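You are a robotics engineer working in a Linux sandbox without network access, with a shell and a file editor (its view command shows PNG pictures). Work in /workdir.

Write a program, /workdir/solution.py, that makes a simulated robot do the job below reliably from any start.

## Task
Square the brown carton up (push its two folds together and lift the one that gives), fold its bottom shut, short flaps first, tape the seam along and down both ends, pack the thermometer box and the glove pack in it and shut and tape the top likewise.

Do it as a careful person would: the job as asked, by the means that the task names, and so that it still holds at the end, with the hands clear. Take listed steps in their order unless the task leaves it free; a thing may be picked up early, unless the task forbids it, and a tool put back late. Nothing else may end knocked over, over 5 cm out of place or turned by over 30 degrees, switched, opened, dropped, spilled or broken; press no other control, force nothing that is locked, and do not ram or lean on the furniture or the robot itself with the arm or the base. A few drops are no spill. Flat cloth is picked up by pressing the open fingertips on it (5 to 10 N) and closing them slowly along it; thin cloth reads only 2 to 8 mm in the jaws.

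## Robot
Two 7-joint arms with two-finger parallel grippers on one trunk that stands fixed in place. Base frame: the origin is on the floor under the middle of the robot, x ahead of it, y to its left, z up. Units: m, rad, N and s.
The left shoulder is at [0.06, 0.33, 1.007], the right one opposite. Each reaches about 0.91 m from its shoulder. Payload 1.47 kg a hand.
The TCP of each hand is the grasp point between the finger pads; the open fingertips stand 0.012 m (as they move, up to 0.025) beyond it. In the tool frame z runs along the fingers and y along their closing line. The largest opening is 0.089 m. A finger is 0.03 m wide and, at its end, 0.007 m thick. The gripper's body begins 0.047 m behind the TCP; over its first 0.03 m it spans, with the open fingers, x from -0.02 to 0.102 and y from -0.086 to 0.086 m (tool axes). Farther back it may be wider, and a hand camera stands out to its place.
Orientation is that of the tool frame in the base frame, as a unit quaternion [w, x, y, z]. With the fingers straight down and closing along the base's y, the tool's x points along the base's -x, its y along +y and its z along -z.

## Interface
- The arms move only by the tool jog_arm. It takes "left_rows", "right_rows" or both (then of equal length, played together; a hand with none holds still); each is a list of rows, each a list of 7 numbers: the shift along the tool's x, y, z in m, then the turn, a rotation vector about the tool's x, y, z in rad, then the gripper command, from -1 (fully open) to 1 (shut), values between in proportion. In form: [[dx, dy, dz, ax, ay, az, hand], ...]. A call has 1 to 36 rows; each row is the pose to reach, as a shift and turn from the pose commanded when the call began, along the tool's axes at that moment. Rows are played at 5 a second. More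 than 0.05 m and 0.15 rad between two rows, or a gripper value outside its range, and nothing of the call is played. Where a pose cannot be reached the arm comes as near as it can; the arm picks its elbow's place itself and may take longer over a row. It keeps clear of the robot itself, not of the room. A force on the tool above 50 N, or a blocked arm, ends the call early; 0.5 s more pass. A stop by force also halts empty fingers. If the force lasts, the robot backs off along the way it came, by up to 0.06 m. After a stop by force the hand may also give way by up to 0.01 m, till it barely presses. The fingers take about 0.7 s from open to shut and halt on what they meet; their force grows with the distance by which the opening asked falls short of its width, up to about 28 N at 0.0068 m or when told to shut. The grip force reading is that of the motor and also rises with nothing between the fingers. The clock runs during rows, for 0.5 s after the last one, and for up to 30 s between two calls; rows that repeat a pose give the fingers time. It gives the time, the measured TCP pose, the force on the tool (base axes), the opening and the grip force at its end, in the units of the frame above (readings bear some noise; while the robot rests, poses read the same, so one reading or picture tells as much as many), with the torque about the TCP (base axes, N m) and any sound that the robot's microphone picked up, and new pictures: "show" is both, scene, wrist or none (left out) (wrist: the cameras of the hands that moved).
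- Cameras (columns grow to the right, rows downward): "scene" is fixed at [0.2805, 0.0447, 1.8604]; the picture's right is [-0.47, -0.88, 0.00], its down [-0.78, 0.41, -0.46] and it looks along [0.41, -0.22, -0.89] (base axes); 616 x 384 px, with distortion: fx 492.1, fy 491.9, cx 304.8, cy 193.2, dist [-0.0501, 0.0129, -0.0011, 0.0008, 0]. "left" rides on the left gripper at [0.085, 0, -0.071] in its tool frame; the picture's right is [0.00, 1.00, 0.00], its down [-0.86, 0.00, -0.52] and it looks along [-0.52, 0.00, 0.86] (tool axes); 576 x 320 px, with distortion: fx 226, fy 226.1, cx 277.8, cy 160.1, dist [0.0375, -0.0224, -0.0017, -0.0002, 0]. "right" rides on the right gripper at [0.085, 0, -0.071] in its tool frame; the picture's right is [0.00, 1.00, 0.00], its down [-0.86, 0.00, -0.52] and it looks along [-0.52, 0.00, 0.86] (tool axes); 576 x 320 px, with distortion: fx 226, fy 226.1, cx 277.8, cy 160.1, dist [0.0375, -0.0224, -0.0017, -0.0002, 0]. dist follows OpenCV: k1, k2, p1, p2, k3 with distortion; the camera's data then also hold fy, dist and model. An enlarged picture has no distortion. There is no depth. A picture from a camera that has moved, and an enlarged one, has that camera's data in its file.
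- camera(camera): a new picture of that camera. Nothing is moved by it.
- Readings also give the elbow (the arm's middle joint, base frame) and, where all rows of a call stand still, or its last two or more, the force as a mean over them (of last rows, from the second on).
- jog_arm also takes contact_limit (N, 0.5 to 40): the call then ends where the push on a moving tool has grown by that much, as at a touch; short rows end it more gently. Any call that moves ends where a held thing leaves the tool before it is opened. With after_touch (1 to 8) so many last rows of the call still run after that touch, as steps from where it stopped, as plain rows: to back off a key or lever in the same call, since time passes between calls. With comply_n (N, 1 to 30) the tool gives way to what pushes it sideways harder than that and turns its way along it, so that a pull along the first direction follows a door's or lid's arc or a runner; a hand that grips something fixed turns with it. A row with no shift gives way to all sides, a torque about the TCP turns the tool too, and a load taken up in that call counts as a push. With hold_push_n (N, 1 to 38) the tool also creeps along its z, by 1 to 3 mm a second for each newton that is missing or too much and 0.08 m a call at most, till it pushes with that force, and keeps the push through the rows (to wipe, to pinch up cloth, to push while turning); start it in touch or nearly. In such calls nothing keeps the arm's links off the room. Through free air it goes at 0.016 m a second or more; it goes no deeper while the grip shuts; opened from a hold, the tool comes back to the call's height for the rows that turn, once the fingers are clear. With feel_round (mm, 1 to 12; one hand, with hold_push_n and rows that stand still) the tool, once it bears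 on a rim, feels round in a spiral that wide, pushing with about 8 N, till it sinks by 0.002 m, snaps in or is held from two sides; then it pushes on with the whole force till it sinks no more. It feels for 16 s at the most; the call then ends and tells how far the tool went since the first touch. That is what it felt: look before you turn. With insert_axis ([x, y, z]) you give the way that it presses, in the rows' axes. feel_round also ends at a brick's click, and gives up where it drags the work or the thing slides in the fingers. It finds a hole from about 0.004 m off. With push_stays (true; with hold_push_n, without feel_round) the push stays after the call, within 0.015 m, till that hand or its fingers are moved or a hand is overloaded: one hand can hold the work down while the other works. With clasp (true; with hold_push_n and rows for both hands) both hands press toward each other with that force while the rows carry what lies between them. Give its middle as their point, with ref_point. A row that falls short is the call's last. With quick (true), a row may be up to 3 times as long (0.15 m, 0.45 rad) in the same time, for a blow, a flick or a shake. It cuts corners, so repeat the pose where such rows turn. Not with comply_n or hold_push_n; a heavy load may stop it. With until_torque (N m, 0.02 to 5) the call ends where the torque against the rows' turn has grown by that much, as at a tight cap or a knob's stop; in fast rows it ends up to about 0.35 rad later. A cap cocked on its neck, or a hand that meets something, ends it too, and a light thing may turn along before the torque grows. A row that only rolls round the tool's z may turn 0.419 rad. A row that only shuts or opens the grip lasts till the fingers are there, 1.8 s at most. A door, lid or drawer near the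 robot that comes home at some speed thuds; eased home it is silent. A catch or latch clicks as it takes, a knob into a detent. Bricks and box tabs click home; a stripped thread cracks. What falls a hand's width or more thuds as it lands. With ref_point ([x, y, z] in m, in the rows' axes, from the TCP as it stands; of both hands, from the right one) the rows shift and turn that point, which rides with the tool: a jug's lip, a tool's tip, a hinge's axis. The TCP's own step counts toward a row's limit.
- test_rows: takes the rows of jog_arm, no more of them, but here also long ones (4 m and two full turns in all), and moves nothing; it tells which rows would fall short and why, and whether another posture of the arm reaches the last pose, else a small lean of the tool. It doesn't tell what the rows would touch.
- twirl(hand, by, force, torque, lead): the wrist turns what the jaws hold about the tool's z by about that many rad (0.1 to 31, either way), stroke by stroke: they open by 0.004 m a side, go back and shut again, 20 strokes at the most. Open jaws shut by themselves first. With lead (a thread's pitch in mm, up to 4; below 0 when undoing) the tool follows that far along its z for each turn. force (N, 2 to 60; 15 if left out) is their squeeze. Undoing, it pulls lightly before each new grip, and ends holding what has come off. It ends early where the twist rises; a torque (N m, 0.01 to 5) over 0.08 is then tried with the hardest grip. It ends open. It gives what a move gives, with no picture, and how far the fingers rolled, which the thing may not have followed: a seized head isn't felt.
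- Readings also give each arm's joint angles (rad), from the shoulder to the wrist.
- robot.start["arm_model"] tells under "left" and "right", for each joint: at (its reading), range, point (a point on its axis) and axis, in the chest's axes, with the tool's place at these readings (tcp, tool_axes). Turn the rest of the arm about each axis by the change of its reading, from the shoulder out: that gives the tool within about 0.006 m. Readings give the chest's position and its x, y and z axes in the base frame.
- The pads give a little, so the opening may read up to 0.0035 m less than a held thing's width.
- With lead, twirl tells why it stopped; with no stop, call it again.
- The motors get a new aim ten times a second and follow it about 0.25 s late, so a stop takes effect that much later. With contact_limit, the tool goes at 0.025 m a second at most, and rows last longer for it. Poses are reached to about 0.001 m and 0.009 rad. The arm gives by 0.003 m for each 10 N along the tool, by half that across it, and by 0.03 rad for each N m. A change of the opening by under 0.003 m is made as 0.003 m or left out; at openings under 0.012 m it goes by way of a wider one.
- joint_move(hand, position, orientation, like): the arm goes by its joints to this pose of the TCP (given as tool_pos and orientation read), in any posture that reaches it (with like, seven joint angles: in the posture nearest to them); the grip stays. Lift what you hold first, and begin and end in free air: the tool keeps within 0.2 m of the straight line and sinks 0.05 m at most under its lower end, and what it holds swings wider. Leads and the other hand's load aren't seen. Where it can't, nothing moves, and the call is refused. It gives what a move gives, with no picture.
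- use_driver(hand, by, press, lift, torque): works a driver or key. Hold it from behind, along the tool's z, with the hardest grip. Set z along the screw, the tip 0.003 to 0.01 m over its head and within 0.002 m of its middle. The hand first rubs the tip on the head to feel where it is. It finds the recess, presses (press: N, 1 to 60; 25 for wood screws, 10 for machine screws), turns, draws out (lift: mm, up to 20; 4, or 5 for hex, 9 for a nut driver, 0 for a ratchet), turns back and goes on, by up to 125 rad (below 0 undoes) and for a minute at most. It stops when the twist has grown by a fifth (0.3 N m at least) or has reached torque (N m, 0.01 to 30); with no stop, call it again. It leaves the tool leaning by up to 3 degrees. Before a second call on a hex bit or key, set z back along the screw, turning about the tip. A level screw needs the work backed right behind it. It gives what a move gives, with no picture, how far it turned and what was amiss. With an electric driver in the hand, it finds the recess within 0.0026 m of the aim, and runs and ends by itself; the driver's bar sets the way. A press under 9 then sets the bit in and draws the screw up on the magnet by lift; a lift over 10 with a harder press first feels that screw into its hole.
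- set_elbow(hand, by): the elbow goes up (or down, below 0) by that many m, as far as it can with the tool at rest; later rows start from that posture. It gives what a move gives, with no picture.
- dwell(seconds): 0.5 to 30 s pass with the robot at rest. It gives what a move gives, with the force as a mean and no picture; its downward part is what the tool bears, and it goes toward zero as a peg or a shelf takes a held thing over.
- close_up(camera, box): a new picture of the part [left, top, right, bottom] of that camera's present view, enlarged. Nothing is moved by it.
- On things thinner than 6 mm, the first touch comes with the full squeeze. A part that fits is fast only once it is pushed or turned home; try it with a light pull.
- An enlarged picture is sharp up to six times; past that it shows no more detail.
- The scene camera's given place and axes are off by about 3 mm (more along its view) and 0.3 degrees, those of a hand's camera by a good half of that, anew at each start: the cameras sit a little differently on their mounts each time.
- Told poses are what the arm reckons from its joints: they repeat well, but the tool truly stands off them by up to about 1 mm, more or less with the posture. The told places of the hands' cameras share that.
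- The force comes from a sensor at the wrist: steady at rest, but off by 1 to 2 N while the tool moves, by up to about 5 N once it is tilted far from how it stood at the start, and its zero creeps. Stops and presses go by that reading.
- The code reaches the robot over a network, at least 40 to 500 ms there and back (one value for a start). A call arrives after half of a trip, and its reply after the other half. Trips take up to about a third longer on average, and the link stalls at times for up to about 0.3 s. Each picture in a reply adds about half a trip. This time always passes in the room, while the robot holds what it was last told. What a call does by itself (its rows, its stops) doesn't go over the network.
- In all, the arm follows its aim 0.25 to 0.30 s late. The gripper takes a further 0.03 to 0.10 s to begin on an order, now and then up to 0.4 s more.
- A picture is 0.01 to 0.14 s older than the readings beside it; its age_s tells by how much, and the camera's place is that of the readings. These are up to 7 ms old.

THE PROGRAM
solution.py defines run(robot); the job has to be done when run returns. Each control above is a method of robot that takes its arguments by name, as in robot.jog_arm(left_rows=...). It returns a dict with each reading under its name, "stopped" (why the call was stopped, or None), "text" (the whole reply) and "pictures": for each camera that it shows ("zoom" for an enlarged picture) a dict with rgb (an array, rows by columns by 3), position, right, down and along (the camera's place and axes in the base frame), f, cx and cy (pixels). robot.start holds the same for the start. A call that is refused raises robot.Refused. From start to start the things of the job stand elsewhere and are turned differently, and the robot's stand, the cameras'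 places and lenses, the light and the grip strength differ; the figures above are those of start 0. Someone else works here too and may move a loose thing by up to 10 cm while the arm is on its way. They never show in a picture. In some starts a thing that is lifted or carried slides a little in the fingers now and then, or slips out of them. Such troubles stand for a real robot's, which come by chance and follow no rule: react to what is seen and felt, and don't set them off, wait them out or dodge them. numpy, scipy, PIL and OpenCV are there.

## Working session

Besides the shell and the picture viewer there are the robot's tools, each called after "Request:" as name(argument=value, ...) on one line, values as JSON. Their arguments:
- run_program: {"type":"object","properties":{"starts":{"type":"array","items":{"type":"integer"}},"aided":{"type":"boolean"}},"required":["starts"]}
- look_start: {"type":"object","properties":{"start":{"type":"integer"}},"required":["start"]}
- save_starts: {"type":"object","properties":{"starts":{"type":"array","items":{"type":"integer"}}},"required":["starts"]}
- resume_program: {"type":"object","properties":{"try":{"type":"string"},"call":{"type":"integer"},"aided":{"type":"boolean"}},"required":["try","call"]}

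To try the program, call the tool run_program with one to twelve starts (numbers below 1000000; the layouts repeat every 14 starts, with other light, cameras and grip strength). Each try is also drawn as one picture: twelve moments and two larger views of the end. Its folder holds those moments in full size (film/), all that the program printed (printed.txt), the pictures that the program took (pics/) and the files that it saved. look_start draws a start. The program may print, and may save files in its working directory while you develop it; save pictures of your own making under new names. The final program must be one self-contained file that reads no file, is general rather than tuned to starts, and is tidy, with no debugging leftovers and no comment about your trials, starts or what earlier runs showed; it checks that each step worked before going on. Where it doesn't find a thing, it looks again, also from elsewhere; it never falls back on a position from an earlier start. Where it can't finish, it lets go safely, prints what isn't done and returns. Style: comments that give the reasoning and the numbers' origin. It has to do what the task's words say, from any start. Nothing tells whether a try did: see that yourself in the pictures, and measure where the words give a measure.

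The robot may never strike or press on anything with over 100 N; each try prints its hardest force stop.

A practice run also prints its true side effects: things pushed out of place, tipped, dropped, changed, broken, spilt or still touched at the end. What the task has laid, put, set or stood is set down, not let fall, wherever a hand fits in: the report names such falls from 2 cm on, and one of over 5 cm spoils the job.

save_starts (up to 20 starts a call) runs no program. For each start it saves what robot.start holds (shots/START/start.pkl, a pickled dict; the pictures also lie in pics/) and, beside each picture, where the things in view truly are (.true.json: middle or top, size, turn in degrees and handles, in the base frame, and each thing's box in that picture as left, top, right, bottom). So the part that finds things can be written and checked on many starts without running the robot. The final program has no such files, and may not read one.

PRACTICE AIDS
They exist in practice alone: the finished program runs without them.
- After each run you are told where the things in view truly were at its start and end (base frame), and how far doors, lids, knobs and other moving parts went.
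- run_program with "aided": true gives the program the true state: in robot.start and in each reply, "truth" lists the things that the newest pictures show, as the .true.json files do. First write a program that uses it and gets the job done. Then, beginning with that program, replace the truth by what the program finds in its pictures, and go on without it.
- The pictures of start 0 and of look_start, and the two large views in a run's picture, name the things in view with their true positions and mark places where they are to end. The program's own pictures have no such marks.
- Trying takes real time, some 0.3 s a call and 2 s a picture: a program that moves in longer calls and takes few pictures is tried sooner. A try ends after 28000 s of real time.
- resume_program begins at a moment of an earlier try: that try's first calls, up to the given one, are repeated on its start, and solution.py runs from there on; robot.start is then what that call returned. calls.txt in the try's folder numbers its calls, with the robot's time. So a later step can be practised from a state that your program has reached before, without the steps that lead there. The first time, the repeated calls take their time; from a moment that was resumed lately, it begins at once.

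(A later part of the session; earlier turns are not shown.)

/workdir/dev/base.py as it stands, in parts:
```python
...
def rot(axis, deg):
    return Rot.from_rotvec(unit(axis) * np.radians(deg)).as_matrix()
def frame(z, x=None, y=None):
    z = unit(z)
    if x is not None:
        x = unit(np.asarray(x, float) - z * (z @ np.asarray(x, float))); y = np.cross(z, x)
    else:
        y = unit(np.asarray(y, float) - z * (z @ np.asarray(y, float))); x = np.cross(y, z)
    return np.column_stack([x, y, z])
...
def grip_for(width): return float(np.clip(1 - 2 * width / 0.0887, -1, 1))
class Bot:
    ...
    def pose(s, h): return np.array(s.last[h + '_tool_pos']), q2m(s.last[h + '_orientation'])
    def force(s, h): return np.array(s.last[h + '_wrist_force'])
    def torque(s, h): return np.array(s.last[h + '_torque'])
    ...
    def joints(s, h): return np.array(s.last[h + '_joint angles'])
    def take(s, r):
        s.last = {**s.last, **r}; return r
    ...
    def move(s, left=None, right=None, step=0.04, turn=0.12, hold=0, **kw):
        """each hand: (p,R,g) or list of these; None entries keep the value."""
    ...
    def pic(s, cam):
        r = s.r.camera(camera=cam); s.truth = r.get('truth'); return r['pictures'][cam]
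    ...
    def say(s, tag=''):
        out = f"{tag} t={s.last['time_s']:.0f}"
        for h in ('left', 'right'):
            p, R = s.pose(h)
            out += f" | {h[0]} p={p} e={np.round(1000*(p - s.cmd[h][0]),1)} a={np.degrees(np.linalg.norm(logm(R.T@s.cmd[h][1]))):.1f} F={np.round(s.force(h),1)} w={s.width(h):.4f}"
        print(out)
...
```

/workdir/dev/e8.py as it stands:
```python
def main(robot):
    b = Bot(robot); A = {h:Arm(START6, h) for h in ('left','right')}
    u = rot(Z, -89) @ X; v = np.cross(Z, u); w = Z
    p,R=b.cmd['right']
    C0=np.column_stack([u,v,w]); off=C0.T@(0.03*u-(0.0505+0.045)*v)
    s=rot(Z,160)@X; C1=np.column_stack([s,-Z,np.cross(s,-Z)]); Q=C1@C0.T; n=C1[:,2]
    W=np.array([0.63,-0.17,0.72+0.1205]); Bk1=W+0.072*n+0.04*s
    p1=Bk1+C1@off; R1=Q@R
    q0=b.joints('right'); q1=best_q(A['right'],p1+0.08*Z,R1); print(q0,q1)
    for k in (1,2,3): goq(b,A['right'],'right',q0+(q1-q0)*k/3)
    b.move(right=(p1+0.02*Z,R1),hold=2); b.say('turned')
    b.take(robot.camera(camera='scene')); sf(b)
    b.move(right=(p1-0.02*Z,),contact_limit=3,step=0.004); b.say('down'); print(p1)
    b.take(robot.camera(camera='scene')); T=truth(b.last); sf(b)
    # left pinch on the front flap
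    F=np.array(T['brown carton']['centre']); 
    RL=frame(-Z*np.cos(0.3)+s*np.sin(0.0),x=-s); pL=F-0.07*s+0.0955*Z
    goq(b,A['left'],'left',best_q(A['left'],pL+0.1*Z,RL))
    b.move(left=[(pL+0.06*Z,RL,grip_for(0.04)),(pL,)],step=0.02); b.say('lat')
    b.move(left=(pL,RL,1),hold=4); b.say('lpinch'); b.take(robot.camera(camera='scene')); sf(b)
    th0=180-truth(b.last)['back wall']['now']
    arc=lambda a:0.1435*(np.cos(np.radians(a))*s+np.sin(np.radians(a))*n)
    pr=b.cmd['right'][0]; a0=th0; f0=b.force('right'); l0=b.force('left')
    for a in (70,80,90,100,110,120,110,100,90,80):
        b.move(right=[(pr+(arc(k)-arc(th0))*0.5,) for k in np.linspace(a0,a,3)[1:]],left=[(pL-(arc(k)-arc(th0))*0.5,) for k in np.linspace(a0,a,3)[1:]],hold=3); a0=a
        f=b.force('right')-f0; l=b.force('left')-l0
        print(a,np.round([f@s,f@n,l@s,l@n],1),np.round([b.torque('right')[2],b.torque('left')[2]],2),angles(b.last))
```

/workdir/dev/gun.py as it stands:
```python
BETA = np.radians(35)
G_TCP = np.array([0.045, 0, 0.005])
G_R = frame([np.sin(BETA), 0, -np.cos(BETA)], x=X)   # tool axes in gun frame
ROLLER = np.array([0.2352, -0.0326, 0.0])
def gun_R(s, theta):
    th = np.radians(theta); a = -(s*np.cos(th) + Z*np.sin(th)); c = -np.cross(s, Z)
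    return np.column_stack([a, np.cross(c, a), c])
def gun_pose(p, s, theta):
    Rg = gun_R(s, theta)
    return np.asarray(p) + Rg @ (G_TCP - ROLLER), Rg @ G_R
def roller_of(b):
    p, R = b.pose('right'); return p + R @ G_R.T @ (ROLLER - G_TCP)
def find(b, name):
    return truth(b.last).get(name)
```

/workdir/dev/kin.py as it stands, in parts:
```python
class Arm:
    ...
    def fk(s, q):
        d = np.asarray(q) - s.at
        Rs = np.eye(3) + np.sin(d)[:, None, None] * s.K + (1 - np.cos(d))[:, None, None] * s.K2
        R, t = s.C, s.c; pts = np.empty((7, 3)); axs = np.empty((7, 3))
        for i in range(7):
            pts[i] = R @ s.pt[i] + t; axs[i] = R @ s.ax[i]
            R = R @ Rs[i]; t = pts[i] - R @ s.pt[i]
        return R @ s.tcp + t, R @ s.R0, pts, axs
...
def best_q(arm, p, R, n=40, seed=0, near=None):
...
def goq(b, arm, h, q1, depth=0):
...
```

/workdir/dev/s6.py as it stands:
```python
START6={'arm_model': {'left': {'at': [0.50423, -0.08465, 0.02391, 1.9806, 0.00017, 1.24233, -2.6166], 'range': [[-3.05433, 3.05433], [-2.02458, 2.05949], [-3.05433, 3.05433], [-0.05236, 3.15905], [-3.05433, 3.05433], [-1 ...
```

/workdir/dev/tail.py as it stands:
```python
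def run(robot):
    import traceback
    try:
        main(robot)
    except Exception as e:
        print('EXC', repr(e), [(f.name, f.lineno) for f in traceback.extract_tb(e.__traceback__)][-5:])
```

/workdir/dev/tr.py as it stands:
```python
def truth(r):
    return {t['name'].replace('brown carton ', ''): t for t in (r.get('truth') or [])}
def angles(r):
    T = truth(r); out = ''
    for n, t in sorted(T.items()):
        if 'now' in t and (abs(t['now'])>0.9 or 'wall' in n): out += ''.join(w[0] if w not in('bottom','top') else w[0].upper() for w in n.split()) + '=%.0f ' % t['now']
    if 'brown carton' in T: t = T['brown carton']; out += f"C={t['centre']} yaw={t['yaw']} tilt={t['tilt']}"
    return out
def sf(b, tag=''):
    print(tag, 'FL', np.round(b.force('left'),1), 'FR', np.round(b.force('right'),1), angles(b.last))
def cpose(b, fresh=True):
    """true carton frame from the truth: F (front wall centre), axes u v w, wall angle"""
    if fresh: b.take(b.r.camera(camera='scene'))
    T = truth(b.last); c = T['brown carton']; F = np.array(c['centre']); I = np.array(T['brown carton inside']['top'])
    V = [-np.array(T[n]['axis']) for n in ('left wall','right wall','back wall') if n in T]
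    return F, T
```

View /workdir/tmp/a.png

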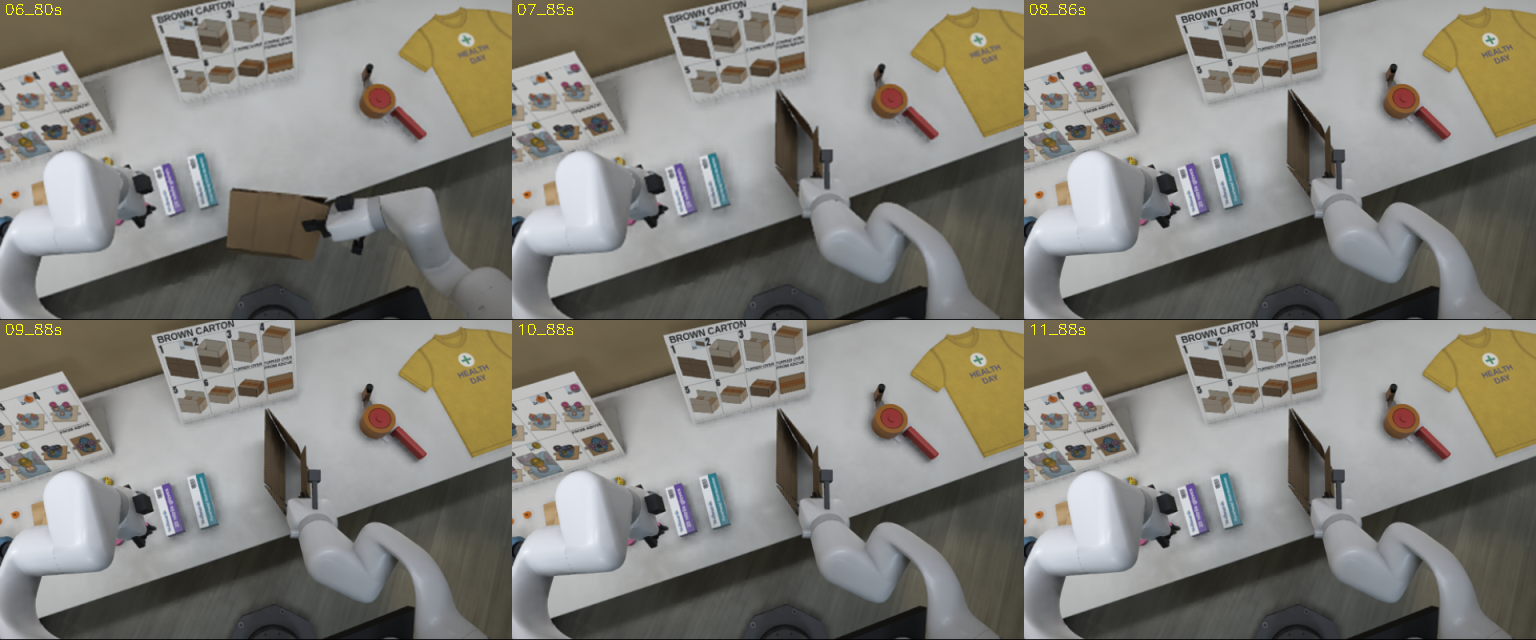

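```bash
cd /workdir/dev; cat >> kin.py <<'E'
def swing(b, arm, h, p1, R1, q1, n=12):
    """straight line for the TCP, turning as the joints would: passes the wrist's singular line on the right side"""
    q0 = b.joints(h); p0 = b.cmd[h][0]
    way = [(p0 + (p1 - p0) * k / n, arm.fk(q0 + (q1 - q0) * k / n)[1]) for k in range(1, n)] + [(p1, R1)]
    return b.move(**{h: way})
E
python3 - <<'E'
s=open('e8.py').read()
s=s.replace("""    for k in (1,2,3): goq(b,A['right'],'right',q0+(q1-q0)*k/3)
""","""    b.move(right=(p+0.1*Z,)); swing(b,A['right'],'right',p1+0.12*Z,R1,q1); print(b.joints('right'))
""").replace("W=np.array([0.63,-0.17,","W=np.array([0.63,-0.15,").replace("RL=frame(-Z*np.cos(0.3)+s*np.sin(0.0),x=-s)","RL=frame(-Z*np.cos(0.5)-s*np.sin(0.5),x=-s)")
s=s.replace("pL+0.1*Z,RL))","pL-0.1*RL[:,2]+0.03*Z,RL))").replace("(pL+0.06*Z,RL,grip","(pL-0.07*RL[:,2],RL,grip")
open('e8.py','w').write(s)
E
./mk.sh base.py kin.py tr.py gun.py s6.py e8.py tail.py
```

```text
(no output)
```

Request:
resume_program(try="017_start6", call=37, aided=true)

```text
start 6: the program ran to its end; ended at 92 s after 6 calls; force stops 0; side effects: pc carton back bottom is still touched; picture: runs/019_start6/film.png
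truly, at the start (base frame, m): brown carton middle [0.618, -0.161, 0.722], turned -89.0 degrees; thermometer box middle [0.674, 0.044, 0.74], turned -2.0 degrees; brown carton inside top [0.574, -0.162, 0.793], turned -89.0 degrees; glove pack middle [0.681, 0.152, 0.739], turned 1.0 degrees; brown carton back bottom flap middle [0.535, -0.302, 0.731], turned to 0.0 degrees (shut 90.0, open 0.0); brown carton front bottom flap middle [0.532, -0.163, 0.722], turned to 0.0 degrees (shut 90.0, open 0.0); brown carton left bottom flap middle [0.535, -0.127, 0.728], turned to 0.0 degrees (shut 90.0, open 0.0); pleated filter middle [0.65, 0.25, 0.731], turned 180.0 degrees; brown carton back wall middle [0.621, -0.301, 0.731], turned to 178.0 degrees (shut 90.0, open 0.0); brown carton left wall middle [0.617, -0.126, 0.728], turned to 2.0 degrees (shut 90.0, open 0.0); pleated filter middle [0.65, 0.335, 0.731], turned 180.0 degrees; filter cover middle [0.745, 0.243, 0.732], turned 180.0 degrees; brown carton left top flap middle [0.7, -0.124, 0.728], turned to 0.0 degrees (shut 90.0, open 0.0)
truly, at the end (base frame, m): brown carton middle [0.696, -0.138, 0.841], turned 160.0 degrees; thermometer box middle [0.674, 0.044, 0.74], turned -2.0 degrees; brown carton inside top [0.672, -0.205, 0.886], turned 160.0 degrees; glove pack middle [0.681, 0.152, 0.739], turned 1.0 degrees; brown carton back bottom flap middle [0.57, -0.205, 0.928], turned to -0.3 degrees (shut 90.0, open 0.0); brown carton right bottom flap middle [0.534, -0.133, 0.924], turned to -0.0 degrees (shut 90.0, open 0.0); brown carton back wall middle [0.57, -0.205, 0.841], turned to 132.9 degrees (shut 90.0, open 0.0); brown carton right wall middle [0.534, -0.133, 0.841], turned to 47.1 degrees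 (shut 90.0, open 0.0); brown carton front bottom flap middle [0.696, -0.138, 0.928], turned to 0.1 degrees (shut 90.0, open 0.0); brown carton back top flap middle [0.57, -0.205, 0.755], turned to -0.8 degrees (shut 90.0, open 0.0); brown carton right top flap middle [0.534, -0.133, 0.759], turned to -0.0 degrees (shut 90.0, open 0.0); brown carton left bottom flap middle [0.733, -0.209, 0.924], turned to 0.0 degrees (shut 90.0, open 0.0); brown carton left wall middle [0.733, -0.209, 0.841], turned to 47.1 degrees (shut 90.0, open 0.0); brown carton front top flap middle [0.696, -0.139, 0.755], turned to 1.4 degrees (shut 90.0, open 0.0); brown carton left top flap middle [0.733, -0.209, 0.759], turned to 0.0 degrees (shut 90.0, open 0.0); pleated filter middle [0.65, 0.25, 0.731], turned 180.0 degrees
truly, parts that move: brown carton back bottom flap turns from 90 (shut) to 0 (open) degrees: 0 at the start, -1.6 to 1.5 on the way, -0.3 at the end; brown carton front bottom flap turns from 90 (shut) to 0 (open) degrees: 0 at the start, 0 to 0.1 on the way, 0.1 at the end; brown carton left bottom flap turns from 90 (shut) to 0 (open) degrees: 0 at the start, 0 to 0 on the way, 0 at the end; brown carton back wall turns from 90 (shut) to 0 (open) degrees: 178 at the start, 124.8 to 178 on the way, 132.9 at the end; brown carton left wall turns from 90 (shut) to 0 (open) degrees: 2 at the start, 2 to 55.2 on the way, 47.1 at the end; brown carton left top flap turns from 90 (shut) to 0 (open) degrees: 0 at the start, 0 to 0 on the way, 0 at the end; brown carton right bottom flap turns from 90 (shut) to 0 (open) degrees: -0 at the start, -0 to -0 on the way, -0 at the end; brown carton right wall turns from 90 (shut) to 0 (open) degrees: 54.9 at the start, 47 to 55.2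 on the way, 47.1 at the end
[-0.389 -0.099  0.061  2.717  2.117  1.283  2.012] [ 0.1687 -0.2177  0.2158  2.3092 -0.598   0.658   1.1462]
[-0.117 -0.286  0.482  2.246 -0.403  0.717  0.981]
turned t=89 | l p=[0.6131 0.1614 0.9978] e=[ 0.  -0.1  0. ] a=0.0 F=[ 0.4 -0.1 -0.1] w=0.0449 | r p=[ 0.54   -0.1937  0.9558] e=[ 0.4  0.  -0.2] a=0.3 F=[-0.5  0.1 -0.8] w=0.0035
 FL [ 0.4 -0.1 -0.1] FR [-0.5  0.1 -0.8] bBf=-2 bw=132 lw=48 rw=48 C=[0.696, -0.139, 0.858] yaw=160.0 tilt=89
STOP stopped in row 7 (right hand): the force on the tool changed by as muc
down t=92 | l p=[0.6131 0.1615 0.9978] e=[0. 0. 0.] a=0.0 F=[ 0.4 -0.2  0. ] w=0.0449 | r p=[ 0.5395 -0.1936  0.9371] e=[0. 0. 0.] a=0.0 F=[-0.4  0.1  0. ] w=0.0035
[ 0.5396 -0.1937  0.936 ]
 FL [ 0.4 -0.2  0. ] FR [-0.4  0.1  0. ] bw=133 fTf=1 lw=47 rw=47 C=[0.696, -0.138, 0.841] yaw=160.0 tilt=90
EXC TypeError("unsupported operand type(s) for -: 'NoneType' and 'float'") [('run', 215), ('main', 202), ('goq', 141), ('fk', 109)]
```

```bash
cd /workdir/dev; tail -4 ../runs/019_start6/calls.txt; cat > e9.py <<'E'
def main(robot):
    b = Bot(robot); A = {h:Arm(START6, h) for h in ('left','right')}
    s=rot(Z,160)@X; n=np.cross(s,-Z)
    p=b.cmd['right'][0]; d=np.array([-0.0,0.04,0])
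    b.move(right=[(p+0.01*Z,),(p+0.01*Z+d,),(p+d,)],step=0.02)
    b.take(robot.camera(camera='scene')); T=truth(b.last); sf(b)
    F=np.array(T['brown carton']['centre']); 
    RL=frame(-Z*np.cos(0.7)-s*np.sin(0.7),x=-s); pL=F-0.05*s+0.0955*Z
    print(best_q(A['left'],pL,RL))
    goq(b,A['left'],'left',best_q(A['left'],pL-0.1*RL[:,2]+0.03*Z,RL))
    b.move(left=[(pL-0.07*RL[:,2],RL,grip_for(0.04)),(pL,)],step=0.02); b.say('lat')
    b.move(left=(pL,RL,1),hold=4); b.say('lpinch'); b.take(robot.camera(camera='scene')); sf(b)
    th0=180-truth(b.last)['back wall']['now']
    arc=lambda a:0.1435*(np.cos(np.radians(a))*s+np.sin(np.radians(a))*n)
    pr=b.cmd['right'][0]; a0=th0; f0=b.force('right'); l0=b.force('left')
    for a in (60,70,80,90,100,110,120,110,100,90,80):
        b.move(right=[(pr+(arc(k)-arc(th0))*0.7,) for k in np.linspace(a0,a,3)[1:]],left=[(pL-(arc(k)-arc(th0))*0.3,) for k in np.linspace(a0,a,3)[1:]],hold=3); a0=a
        f=b.force('right')-f0; l=b.force('left')-l0
        print(a,np.round([f@s,f@n,l@s,l@n],1),np.round([b.torque('right')[2],b.torque('left')[2]],2),angles(b.last))
E
./mk.sh base.py kin.py tr.py gun.py s6.py e9.py tail.py
```

```text
40 88.9 s jog_arm
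41 89.2 s camera
42 91.5 s jog_arm
43 91.8 s camera
```

Request:
resume_program(try="019_start6", call=42, aided=true)

```text
start 6: the program ran to its end; ended at 122 s after 17 calls; force stops 0; side effects: pc carton back bottom is still touched; pc carton front bottom is still touched; picture: runs/020_start6/film.png
truly, at the start (base frame, m): brown carton middle [0.618, -0.161, 0.722], turned -89.0 degrees; thermometer box middle [0.674, 0.044, 0.74], turned -2.0 degrees; brown carton inside top [0.574, -0.162, 0.793], turned -89.0 degrees; glove pack middle [0.681, 0.152, 0.739], turned 1.0 degrees; brown carton back bottom flap middle [0.535, -0.302, 0.731], turned to 0.0 degrees (shut 90.0, open 0.0); brown carton front bottom flap middle [0.532, -0.163, 0.722], turned to 0.0 degrees (shut 90.0, open 0.0); brown carton left bottom flap middle [0.535, -0.127, 0.728], turned to 0.0 degrees (shut 90.0, open 0.0); pleated filter middle [0.65, 0.25, 0.731], turned 180.0 degrees; brown carton back wall middle [0.621, -0.301, 0.731], turned to 178.0 degrees (shut 90.0, open 0.0); brown carton left wall middle [0.617, -0.126, 0.728], turned to 2.0 degrees (shut 90.0, open 0.0); pleated filter middle [0.65, 0.335, 0.731], turned 180.0 degrees; filter cover middle [0.745, 0.243, 0.732], turned 180.0 degrees; brown carton left top flap middle [0.7, -0.124, 0.728], turned to 0.0 degrees (shut 90.0, open 0.0)
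truly, at the end (base frame, m): brown carton middle [0.68, -0.081, 0.841], turned 160.0 degrees; thermometer box middle [0.674, 0.044, 0.74], turned -2.0 degrees; brown carton inside top [0.656, -0.149, 0.886], turned 160.0 degrees; glove pack middle [0.681, 0.152, 0.739], turned 1.0 degrees; brown carton back bottom flap middle [0.611, -0.208, 0.928], turned to -0.7 degrees (shut 90.0, open 0.0); brown carton front bottom flap middle [0.68, -0.081, 0.928], turned to -0.2 degrees (shut 90.0, open 0.0); brown carton left bottom flap middle [0.746, -0.18, 0.924], turned to 0.0 degrees (shut 90.0, open 0.0); brown carton right bottom flap middle [0.545, -0.108, 0.924], turned to -0.0 degrees (shut 90.0, open 0.0); brown carton back wall middle [0.611, -0.207, 0.842], turned to 99.3 degrees (shut 90.0, open 0.0); brown carton left wall middle [0.746, -0.181, 0.842], turned to 80.7 degrees (shut 90.0, open 0.0); brown carton right wall middle [0.545, -0.108, 0.842], turned to 80.7 degrees (shut 90.0, open 0.0); brown carton back top flap middle [0.611, -0.208, 0.755], turned to -0.6 degrees (shut 90.0, open 0.0); brown carton front top flap middle [0.68, -0.082, 0.755], turned to 0.7 degrees (shut 90.0, open 0.0); brown carton left top flap middle [0.746, -0.181, 0.759], turned to 0.0 degrees (shut 90.0, open 0.0); brown carton right top flap middle [0.545, -0.108, 0.759], turned to -0.0 degrees (shut 90.0, open 0.0); carton leaflet middle [1.048, -0.176, 0.853], turned -94.0 degrees
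truly, parts that move: brown carton back bottom flap turns from 90 (shut) to 0 (open) degrees: 0 at the start, -1.6 to 1.5 on the way, -0.7 at the end; brown carton front bottom flap turns from 90 (shut) to 0 (open) degrees: 0 at the start, -0.6 to 0.2 on the way, -0.2 at the end; brown carton left bottom flap turns from 90 (shut) to 0 (open) degrees: 0 at the start, 0 to 0 on the way, 0 at the end; brown carton back wall turns from 90 (shut) to 0 (open) degrees: 178 at the start, 60.1 to 178 on the way, 99.3 at the end; brown carton left wall turns from 90 (shut) to 0 (open) degrees: 2 at the start, 2 to 119.9 on the way, 80.7 at the end; brown carton left top flap turns from 90 (shut) to 0 (open) degrees: 0 at the start, 0 to 0 on the way, 0 at the end; brown carton right bottom flap turns from 90 (shut) to 0 (open) degrees: -0 at the start, -0 to -0 on the way, -0 at the end; brown carton right wall turns from 90 (shut) to 0 (open) degrees: 54.9 at the start, 46 to 119.9 on the way, 80.7 at the end
 FL [ 0.4 -0.1  0. ] FR [-0.4  0.  -0.2] bw=133 fTf=1 lw=47 rw=47 C=[0.696, -0.098, 0.842] yaw=160.0 tilt=90
[ 0.5589  0.8769  0.0621  1.1182 -0.4241  0.4953  0.5402]
lat t=99 | l p=[ 0.7427 -0.1155  0.9396] e=[-0.3 -0.4  2.1] a=0.1 F=[-0.7 -0.2  2.9] w=0.0402 | r p=[ 0.5398 -0.1537  0.937 ] e=[ 0.4 -0.4  0.2] a=0.2 F=[ 0.   0.4 -0.5] w=0.0035
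lpinch t=101 | l p=[ 0.7422 -0.1159  0.9396] e=[-0.8 -0.8  2.1] a=0.2 F=[-0.4 -0.9  3. ] w=0.0035 | r p=[ 0.5399 -0.1537  0.937 ] e=[ 0.5 -0.4  0.2] a=0.3 F=[ 0.8  0.3 -0.3] w=0.0035
 FL [-0.4 -0.9  3. ] FR [ 0.8  0.3 -0.3] bw=134 lw=46 rw=46 C=[0.697, -0.099, 0.841] yaw=160.0 tilt=90
60 [ 0.7 -1.1 -0.5  0.9] [ 0.19 -0.03] bw=120 fTf=1 lw=60 rw=60 C=[0.692, -0.091, 0.841] yaw=160.0 tilt=90
70 [ 1.4 -1.5 -1.   1.3] [0.23 0.05] bw=110 fTf=1 lw=70 rw=70 C=[0.687, -0.086, 0.841] yaw=160.0 tilt=90
80 [ 2.  -1.4 -1.6  1.4] [0.27 0.14] bw=100 fTf=1 lw=80 rw=80 C=[0.681, -0.082, 0.841] yaw=161.0 tilt=90
90 [ 2.3 -1.9 -2.4  1.6] [0.26 0.11] bw=90 lw=90 rw=90 C=[0.674, -0.078, 0.841] yaw=161.0 tilt=90
100 [ 2.9 -2.  -2.9  1.5] [0.27 0.06] bw=80 lw=100 rw=100 C=[0.667, -0.076, 0.841] yaw=161.0 tilt=90
110 [ 3.7 -1.7 -3.4  2. ] [0.29 0.17] bw=70 lw=110 rw=110 C=[0.66, -0.075, 0.841] yaw=161.0 tilt=90
120 [ 4.2 -1.7 -4.   1.4] [0.28 0.16] bw=60 lw=120 rw=120 C=[0.653, -0.076, 0.841] yaw=161.0 tilt=90
110 [ 3.3 -1.4 -1.3  1.9] [0.28 0.14] bw=69 lw=111 rw=111 C=[0.659, -0.076, 0.841] yaw=161.0 tilt=90
100 [ 2.5 -2.  -0.6  2. ] [0.24 0.12] bw=79 lw=101 rw=101 C=[0.666, -0.077, 0.841] yaw=160.0 tilt=90
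90 [ 1.7 -1.6  0.1  1.4] [0.22 0.01] bw=89 lw=91 rw=91 C=[0.672, -0.078, 0.841] yaw=160.0 tilt=90
80 [ 1.2 -1.2  0.5  0.8] [ 0.2  -0.01] bw=99 lw=81 rw=81 C=[0.68, -0.081, 0.841] yaw=160.0 tilt=90
```

```bash
cd /workdir/dev; tail -4 ../runs/020_start6/calls.txt; cat > e10.py <<'E'
def main(robot):
    b = Bot(robot); A = {h:Arm(START6, h) for h in ('left','right')}
    s=rot(Z,160)@X; n=np.cross(s,-Z)
    pL,RL=b.cmd['left']
    def rest():
        pL=b.cmd['left'][0]
        b.move(left=(pL+0.004*Z,RL,grip_for(0.07)),hold=4); b.move(right=(b.cmd['right'][0]+0.004*Z,),hold=3); b.take(robot.camera(camera='scene')); sf(b,'rest')
        b.take(robot.dwell(seconds=10)); sf(b,'rest10'); b.move(right=(b.cmd['right'][0]-0.004*Z,),hold=1)
    rest()
    for amax in (135,150):
        T=truth(b.last); F=np.array(T['brown carton']['centre']); pL=F-0.08*s+0.103*Z; pL[2]=0.942
        b.move(left=(pL,RL)); b.move(left=(pL,RL,1),hold=4)
        th0=180-truth(b.last)['back wall']['now']
        arc=lambda a:0.1435*(np.cos(np.radians(a))*s+np.sin(np.radians(a))*n)
        pr=b.cmd['right'][0]; a0=th0; f0=b.force('right'); l0=b.force('left')
        for a in (90,120,amax,90):
            b.move(right=[(pr+(arc(k)-arc(th0))*0.7,) for k in np.linspace(a0,a,6)[1:]],left=[(pL-(arc(k)-arc(th0))*0.3,) for k in np.linspace(a0,a,6)[1:]],hold=3); a0=a
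            f=b.force('right')-f0; l=b.force('left')-l0
            print(a,np.round([f@s,f@n,l@s,l@n],1),angles(b.last))
        b.say()
        rest()
E
./mk.sh base.py kin.py tr.py gun.py s6.py e10.py tail.py
```

```text
56 116.4 s jog_arm
57 118.2 s jog_arm
58 120.1 s jog_arm
59 122.0 s jog_arm
```

Request:
resume_program(try="020_start6", call=59, aided=true)

```text
start 6: the program ran to its end; ended at 197 s after 27 calls; force stops 0; side effects: pc carton back bottom is still touched; picture: runs/021_start6/film.png
truly, at the start (base frame, m): brown carton middle [0.618, -0.161, 0.722], turned -89.0 degrees; thermometer box middle [0.674, 0.044, 0.74], turned -2.0 degrees; brown carton inside top [0.574, -0.162, 0.793], turned -89.0 degrees; glove pack middle [0.681, 0.152, 0.739], turned 1.0 degrees; brown carton back bottom flap middle [0.535, -0.302, 0.731], turned to 0.0 degrees (shut 90.0, open 0.0); brown carton front bottom flap middle [0.532, -0.163, 0.722], turned to 0.0 degrees (shut 90.0, open 0.0); brown carton left bottom flap middle [0.535, -0.127, 0.728], turned to 0.0 degrees (shut 90.0, open 0.0); pleated filter middle [0.65, 0.25, 0.731], turned 180.0 degrees; brown carton back wall middle [0.621, -0.301, 0.731], turned to 178.0 degrees (shut 90.0, open 0.0); brown carton left wall middle [0.617, -0.126, 0.728], turned to 2.0 degrees (shut 90.0, open 0.0); pleated filter middle [0.65, 0.335, 0.731], turned 180.0 degrees; filter cover middle [0.745, 0.243, 0.732], turned 180.0 degrees; brown carton left top flap middle [0.7, -0.124, 0.728], turned to 0.0 degrees (shut 90.0, open 0.0)
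truly, at the end (base frame, m): brown carton middle [0.707, -0.109, 0.841], turned 160.0 degrees; thermometer box middle [0.674, 0.044, 0.74], turned -2.0 degrees; brown carton inside top [0.682, -0.176, 0.886], turned 160.0 degrees; glove pack middle [0.681, 0.152, 0.739], turned 1.0 degrees; brown carton back bottom flap middle [0.645, -0.239, 0.928], turned to -0.1 degrees (shut 90.0, open 0.0); brown carton front bottom flap middle [0.707, -0.108, 0.928], turned to -1.3 degrees (shut 90.0, open 0.0); brown carton left bottom flap middle [0.777, -0.212, 0.924], turned to -1.4 degrees (shut 90.0, open 0.0); brown carton right bottom flap middle [0.576, -0.136, 0.924], turned to -0.0 degrees (shut 90.0, open 0.0); brown carton back wall middle [0.645, -0.239, 0.842], turned to 95.3 degrees (shut 90.0, open 0.0); brown carton right wall middle [0.576, -0.136, 0.842], turned to 84.7 degrees (shut 90.0, open 0.0); brown carton left wall middle [0.776, -0.211, 0.842], turned to 84.7 degrees (shut 90.0, open 0.0); brown carton back top flap middle [0.645, -0.239, 0.755], turned to 0.1 degrees (shut 90.0, open 0.0); brown carton front top flap middle [0.707, -0.109, 0.755], turned to 0.2 degrees (shut 90.0, open 0.0); brown carton right top flap middle [0.576, -0.136, 0.759], turned to -0.0 degrees (shut 90.0, open 0.0); brown carton left top flap middle [0.776, -0.211, 0.759], turned to 0.0 degrees (shut 90.0, open 0.0); carton leaflet middle [1.048, -0.176, 0.853], turned -94.0 degrees
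truly, parts that move: brown carton back bottom flap turns from 90 (shut) to 0 (open) degrees: 0 at the start, -1.7 to 0 on the way, -0.1 at the end; brown carton front bottom flap turns from 90 (shut) to 0 (open) degrees: 0 at the start, -1.5 to 0.2 on the way, -1.3 at the end; brown carton left bottom flap turns from 90 (shut) to 0 (open) degrees: 0 at the start, -1.8 to 0 on the way, -1.4 at the end; brown carton back wall turns from 90 (shut) to 0 (open) degrees: 178 at the start, 45.8 to 178 on the way, 95.3 at the end; brown carton left wall turns from 90 (shut) to 0 (open) degrees: 2 at the start, 2 to 134.2 on the way, 84.7 at the end; brown carton left top flap turns from 90 (shut) to 0 (open) degrees: 0 at the start, 0 to 0 on the way, 0 at the end; brown carton right bottom flap turns from 90 (shut) to 0 (open) degrees: -0 at the start, -0 to -0 on the way, -0 at the end; brown carton right wall turns from 90 (shut) to 0 (open) degrees: 47.1 at the start, 46 to 134.2 on the way, 84.7 at the end
rest FL [ 0.5 -0.1 -0.2] FR [-0.8 -0.4 -1.3] bBf=-2 bw=106 fBf=-2 lw=74 rw=74 C=[0.695, -0.093, 0.842] yaw=160.0 tilt=89
rest10 FL [ 0.4 -0.2 -0.1] FR [-0.9 -0.3 -1.4] bBf=-2 bw=106 fBf=-2 lw=74 rw=74 C=[0.695, -0.093, 0.842] yaw=160.0 tilt=89
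90 [ 1.5 -0.7 -1.4  0.6] bw=91 lBf=-2 lw=89 rw=89 C=[0.691, -0.088, 0.842] yaw=161.0 tilt=90
120 [ 4.2 -0.3 -4.1 -0.1] bw=61 lBf=-2 lw=119 rw=119 C=[0.67, -0.086, 0.842] yaw=161.0 tilt=90
135 [ 6.9  1.3 -6.6 -0.8] bw=47 lBf=-2 lw=133 rw=133 C=[0.661, -0.087, 0.842] yaw=161.0 tilt=90
90 [ 1.1 -0.3 -1.2  0.3] bw=90 lBf=-2 lw=90 rw=90 C=[0.69, -0.089, 0.842] yaw=161.0 tilt=90
 t=152 | l p=[ 0.7575 -0.1132  0.9404] e=[-0.2 -0.8 -1.6] a=0.3 F=[-0.5 -3.2  0. ] w=0.0035 | r p=[ 0.6116 -0.2135  0.9371] e=[-0.   1.6  0. ] a=0.2 F=[ 0.2  2.9 -0.6] w=0.0035
rest FL [ 0.2 -0.1 -0.2] FR [-0.7  0.1 -1.2] bBf=-1 bw=95 lBf=-1 lw=85 rw=85 C=[0.703, -0.098, 0.842] yaw=160.0 tilt=88
rest10 FL [ 0.1  0.  -0.2] FR [-0.8  0.2 -1.2] bBf=-2 bw=96 lBf=-1 lw=84 rw=84 C=[0.703, -0.098, 0.842] yaw=160.0 tilt=88
90 [ 1.2  0.  -0.6 -0.1] bw=90 lBf=-2 lw=90 rw=90 C=[0.703, -0.096, 0.841] yaw=160.0 tilt=90
120 [ 2.7  0.9 -2.6 -0.2] bw=60 lBf=-2 lw=120 rw=120 C=[0.681, -0.094, 0.841] yaw=161.0 tilt=90
150 [ 16.9  11.5 -16.7 -11. ] bBf=-1 bw=46 lBf=-2 lw=134 rw=134 C=[0.677, -0.089, 0.841] yaw=162.0 tilt=90
90 [-0.3 -6.1  0.5  6.3] bBf=-2 bw=95 lBf=-2 lw=85 rw=85 C=[0.704, -0.099, 0.842] yaw=162.0 tilt=90
 t=180 | l p=[ 0.7775 -0.1229  0.9403] e=[ 3.5  0.2 -1.7] a=0.9 F=[-3.3 -8.2  0.1] w=0.0039 | r p=[ 0.6161 -0.221   0.938 ] e=[-7.6 -0.6  0.9] a=1.1 F=[ 2.8  8.  -1.2] w=0.0035
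rest FL [ 0.3  0.  -0.2] FR [-0.7  0.  -0.8] bBf=-2 bw=95 fBf=-1 lBf=-1 lw=85 rw=85 C=[0.706, -0.11, 0.842] yaw=160.0 tilt=88
rest10 FL [ 0.3 -0.1 -0.1] FR [-0.7 -0.1 -0.8] bBf=-2 bw=95 fBf=-1 lBf=-1 lw=85 rw=85 C=[0.706, -0.11, 0.842] yaw=160.0 tilt=88
```

```bash
cd /workdir/dev; tail -2 ../runs/021_start6/calls.txt; cat > e11.py <<'E'
def about(pose, c, axis, deg):
    Q=rot(axis,deg); return c+Q@(pose[0]-c), Q@pose[1]
def main(robot):
    b = Bot(robot); A = {h:Arm(START6, h) for h in ('left','right')}
    s=rot(Z,160)@X; n=np.cross(s,-Z)
    b.move(left=(b.cmd['left'][0]-0.07*b.cmd['left'][1][:,2],))
    d=np.array([-0.05,0.04,0]); p=b.cmd['right'][0]
    b.move(right=[(p+0.01*Z,),(p+0.01*Z+d,),(p+d,)],left=[(b.cmd['left'][0],),(b.cmd['left'][0]+d,)],step=0.02)
    b.take(robot.camera(camera='scene')); T=truth(b.last); sf(b)
    F=np.array(T['brown carton']['centre']); B=np.array(T['brown carton back wall'.replace('brown carton ','')]['centre']); C=(F+B)/2; C[2]=0.8415
    RL=frame(-Z*np.cos(0.35)-s*np.sin(0.35),x=-s); pL=F+0.1*Z
    b.move(left=[(pL-0.07*RL[:,2],RL,grip_for(0.04)),(pL,)],step=0.02); b.move(left=(pL,RL,1),hold=4); b.say('lpinch')
    b.move(right=(b.cmd['right'][0],None,grip_for(0.03)),hold=2); b.move(right=(b.cmd['right'][0]-0.08*b.cmd['right'][1][:,2],))
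    hinge=F+0.052*Z
    b.move(left=[about((pL,RL),hinge,np.cross(Z,-n),a) for a in (10,20,30)],hold=1); sf(b,'bent')
    for e,lean in ((1,0),(-1,0.25)):
        H=C+e*0.1068*s+0.048*Z; R=frame(-Z*np.cos(lean)-s*np.sin(lean),x=-s); tip=R@np.array([-0.016*(-e),0,0.025])
        P=lambda x,z: H-e*x*s+z*Z-tip+0.01*n
        b.move(right=[(P(-0.05,0.11),R,1),(P(-0.05,0.055),)]); b.say('pre'); f0=b.force('right')
        for x,z in ((-0.01,0.055),(0.02,0.05),(0.035,0.03),(0.035,0.003),(0.035,-0.015),(0.033,-0.03)):
            b.move(right=(P(x,z),),step=0.01,hold=2); f=b.force('right')-f0; print(x,z,np.round([e*f@s,f@n,f[2]],1),angles(b.last))
        b.move(right=(P(0.033,0.11),),step=0.02,hold=2); b.take(robot.camera(camera='scene')); sf(b,'rest')
    b.pic('right'); b.pic('left')
E
./mk.sh base.py kin.py tr.py gun.py s6.py e11.py tail.py
```

```text
85 195.1 s dwell
86 196.4 s jog_arm
```

Request:
resume_program(try="021_start6", call=86, aided=true)

```text
start 6: the program ran to its end; ended at 240 s after 28 calls; force stops 1, the hardest at 50 N; side effects: pc carton front bottom is still touched; picture: runs/022_start6/film.png
truly, at the start (base frame, m): brown carton middle [0.618, -0.161, 0.722], turned -89.0 degrees; thermometer box middle [0.674, 0.044, 0.74], turned -2.0 degrees; brown carton inside top [0.574, -0.162, 0.793], turned -89.0 degrees; glove pack middle [0.681, 0.152, 0.739], turned 1.0 degrees; brown carton back bottom flap middle [0.535, -0.302, 0.731], turned to 0.0 degrees (shut 90.0, open 0.0); brown carton front bottom flap middle [0.532, -0.163, 0.722], turned to 0.0 degrees (shut 90.0, open 0.0); brown carton left bottom flap middle [0.535, -0.127, 0.728], turned to 0.0 degrees (shut 90.0, open 0.0); pleated filter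 middle [0.65, 0.25, 0.731], turned 180.0 degrees; brown carton back wall middle [0.621, -0.301, 0.731], turned to 178.0 degrees (shut 90.0, open 0.0); brown carton left wall middle [0.617, -0.126, 0.728], turned to 2.0 degrees (shut 90.0, open 0.0); pleated filter middle [0.65, 0.335, 0.731], turned 180.0 degrees; filter cover middle [0.745, 0.243, 0.732], turned 180.0 degrees; brown carton left top flap middle [0.7, -0.124, 0.728], turned to 0.0 degrees (shut 90.0, open 0.0)
truly, at the end (base frame, m): brown carton middle [0.654, -0.073, 0.842], turned 158.0 degrees; thermometer box middle [0.674, 0.044, 0.74], turned -2.0 degrees; brown carton inside top [0.627, -0.137, 0.889], turned 158.0 degrees; glove pack middle [0.681, 0.152, 0.739], turned 1.0 degrees; brown carton front bottom flap middle [0.661, -0.055, 0.924], turned to -25.5 degrees (shut 90.0, open 0.0); brown carton left bottom flap middle [0.722, -0.174, 0.927], turned to -1.4 degrees (shut 90.0, open 0.0); brown carton back bottom flap middle [0.599, -0.173, 0.922], turned to 47.0 degrees (shut 90.0, open 0.0); brown carton right bottom flap middle [0.515, -0.088, 0.926], turned to -15.8 degrees (shut 90.0, open 0.0); brown carton left wall middle [0.719, -0.177, 0.845], turned to 84.4 degrees (shut 90.0, open 0.0); brown carton right wall middle [0.522, -0.096, 0.845], turned to 84.4 degrees (shut 90.0, open 0.0); brown carton front top flap middle [0.652, -0.075, 0.755], turned to -2.3 degrees (shut 90.0, open 0.0); brown carton back wall middle [0.587, -0.2, 0.848], turned to 95.6 degrees (shut 90.0, open 0.0); brown carton left top flap middle [0.718, -0.181, 0.762], turned to -1.4 degrees (shut 90.0, open 0.0); brown carton right top flap middle [0.52, -0.099, 0.763], turned to -0.0 degrees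 (shut 90.0, open 0.0); brown carton back top flap middle [0.586, -0.204, 0.762], turned to -0.1 degrees (shut 90.0, open 0.0); carton leaflet middle [1.048, -0.176, 0.853], turned -94.0 degrees
truly, parts that move: brown carton back bottom flap turns from 90 (shut) to 0 (open) degrees: 0 at the start, -4 to 91.8 on the way, 47 at the end; brown carton front bottom flap turns from 90 (shut) to 0 (open) degrees: 0 at the start, -29 to 0 on the way, -25.5 at the end; brown carton left bottom flap turns from 90 (shut) to 0 (open) degrees: 0 at the start, -1.8 to 0 on the way, -1.4 at the end; brown carton back wall turns from 90 (shut) to 0 (open) degrees: 178 at the start, 45.8 to 178 on the way, 95.6 at the end; brown carton left wall turns from 90 (shut) to 0 (open) degrees: 2 at the start, 2 to 134.2 on the way, 84.4 at the end; brown carton left top flap turns from 90 (shut) to 0 (open) degrees: 0 at the start, -2.3 to 0 on the way, -1.4 at the end; brown carton right bottom flap turns from 90 (shut) to 0 (open) degrees: -0 at the start, -24.4 to -0 on the way, -15.8 at the end; brown carton right wall turns from 90 (shut) to 0 (open) degrees: 80.7 at the start, 34 to 134.2 on the way, 84.4 at the end
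 0. ] FR [0.2 1.9 0.3] bBf=-4 bw=98 fBf=-15 lBf=-1 lw=82 rw=82 C=[0.655, -0.081, 0.842] yaw=161.0 tilt=77
pre t=213 | l p=[ 0.6664 -0.0471  0.9348] e=[ 0.2 -0.7  0.2] a=1.1 F=[ 1.4 -0.6 -0.1] w=0.0035 | r p=[ 0.4606 -0.0826  0.9768] e=[-0.1  1.2  7.3] a=0.8 F=[-2.2 -0.8  9.8] w=0.0035
-0.01 0.055 [ 6.2 10.  -1.4] bBf=16 bw=125 fBf=-27 fTf=4 lBf=-1 lTf=-1 lw=55 rBf=-6 rw=55 C=[0.668, -0.059, 0.841] yaw=160.0 tilt=90
0.02 0.05 [ 2.3 10.1 -2.7] bBf=31 bw=110 fBf=-27 fTf=4 lBf=-1 lTf=-1 lw=70 rBf=-8 rw=70 C=[0.667, -0.059, 0.842] yaw=159.0 tilt=90
0.035 0.03 [2.9 3.5 4.8] bBf=50 bTf=4 bw=102 fBf=-28 lBf=-1 lTf=-1 lw=78 rBf=-10 rw=78 C=[0.663, -0.063, 0.841] yaw=159.0 tilt=90
0.035 0.003 [-1.4 -3.6 10.8] bBf=75 bTf=10 bw=101 fBf=-29 fTf=-2 lBf=-1 lTf=-1 lw=79 rBf=-24 rw=79 C=[0.658, -0.069, 0.841] yaw=159.0 tilt=90
STOP stopped in row 2 (right hand): the held thing left the tool; the comma
0.035 -0.015 [-3.4 -0.6 -4.9] bBf=81 bw=97 fBf=-28 fTf=-1 lBf=-1 lTf=-1 lw=83 rBf=-24 rw=83 C=[0.656, -0.069, 0.841] yaw=158.0 tilt=90
STOP stopped in row 6 (right hand): the force on the tool passed its limit 
0.033 -0.03 [-2.4 -0.8 -7.3] bBf=92 bw=93 fBf=-28 lBf=-1 lTf=-1 lw=87 rBf=-17 rw=87 C=[0.655, -0.071, 0.841] yaw=157.0 tilt=90
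rest FL [0.8 0.7 2.3] FR [ 0.1 -0.1  0.2] bBf=47 bw=96 fBf=-26 fTf=-2 lBf=-1 lTf=-1 lw=84 rBf=-16 rw=84 C=[0.654, -0.072, 0.841] yaw=158.0 tilt=88
pre t=230 | l p=[ 0.6617 -0.049   0.9354] e=[-4.5 -2.6  0.8] a=2.5 F=[0.5 1.3 2.6] w=0.0035 | r p=[ 0.7787 -0.1995  0.9714] e=[-0.5  0.2 -1.3] a=0.3 F=[-0.1  0.6  0.1] w=0.0000
-0.01 0.055 [0.1 0.3 0.3] bBf=47 bw=96 fBf=-26 fTf=-2 lBf=-1 lTf=-1 lw=84 rBf=-16 rw=84 C=[0.654, -0.073, 0.842] yaw=158.0 tilt=87
0.02 0.05 [0.  0.3 0.2] bBf=47 bw=96 fBf=-26 fTf=-2 lBf=-1 lTf=-1 lw=84 rBf=-16 rw=84 C=[0.654, -0.073, 0.842] yaw=158.0 tilt=87
0.035 0.03 [-0.2  0.5  0.3] bBf=47 bw=96 fBf=-26 fTf=-2 lBf=-1 lTf=-1 lw=84 rBf=-16 rw=84 C=[0.654, -0.073, 0.842] yaw=158.0 tilt=87
0.035 0.003 [-0.2  0.3  0. ] bBf=47 bw=96 fBf=-26 fTf=-2 lBf=-1 lTf=-1 lw=84 rBf=-16 rw=84 C=[0.654, -0.073, 0.842] yaw=158.0 tilt=87
0.035 -0.015 [-0.2  0.4  0. ] bBf=47 bw=96 fBf=-26 fTf=-2 lBf=-1 lTf=-1 lw=84 rBf=-16 rw=84 C=[0.654, -0.073, 0.842] yaw=158.0 tilt=87
0.033 -0.03 [0.1 0.3 0.4] bBf=47 bw=96 fBf=-26 fTf=-2 lBf=-1 lTf=-1 lw=84 rBf=-16 rw=84 C=[0.654, -0.073, 0.842] yaw=158.0 tilt=87
rest FL [0.3 1.3 2.5] FR [-0.2  0.6  1.3] bBf=47 bw=96 fBf=-26 fTf=-2 lBf=-1 lTf=-1 lw=84 rBf=-16 rw=84 C=[0.654, -0.073, 0.842] yaw=158.0 tilt=87
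```

```bash
cd /workdir/dev; python3 - <<'E'
s=open('e11.py').read()
s=s.replace("""    b.move(right=(b.cmd['right'][0],None,grip_for(0.03)),hold=2); b.move(right=(b.cmd['right'][0]-0.08*b.cmd['right'][1][:,2],))
    hinge=F+0.052*Z
    b.move(left=[about((pL,RL),hinge,np.cross(Z,-n),a) for a in (10,20,30)],hold=1); sf(b,'bent')
""","""    hinge=F+0.052*Z
    b.move(left=[about((pL-0.002*Z,RL),hinge-0.002*Z,np.cross(Z,-n),a) for a in (10,20,30)],hold=1); sf(b,'bent')
    b.move(right=(b.cmd['right'][0],None,grip_for(0.03)),hold=2); b.move(right=(b.cmd['right'][0]-0.1*b.cmd['right'][1][:,2]+0.02*Z,)); sf(b,'let go')
""").replace("b.say('pre'); ","")
open('e11.py','w').write(s)
E
./mk.sh base.py kin.py tr.py gun.py s6.py e11.py tail.py
```

```text
(no output)
```

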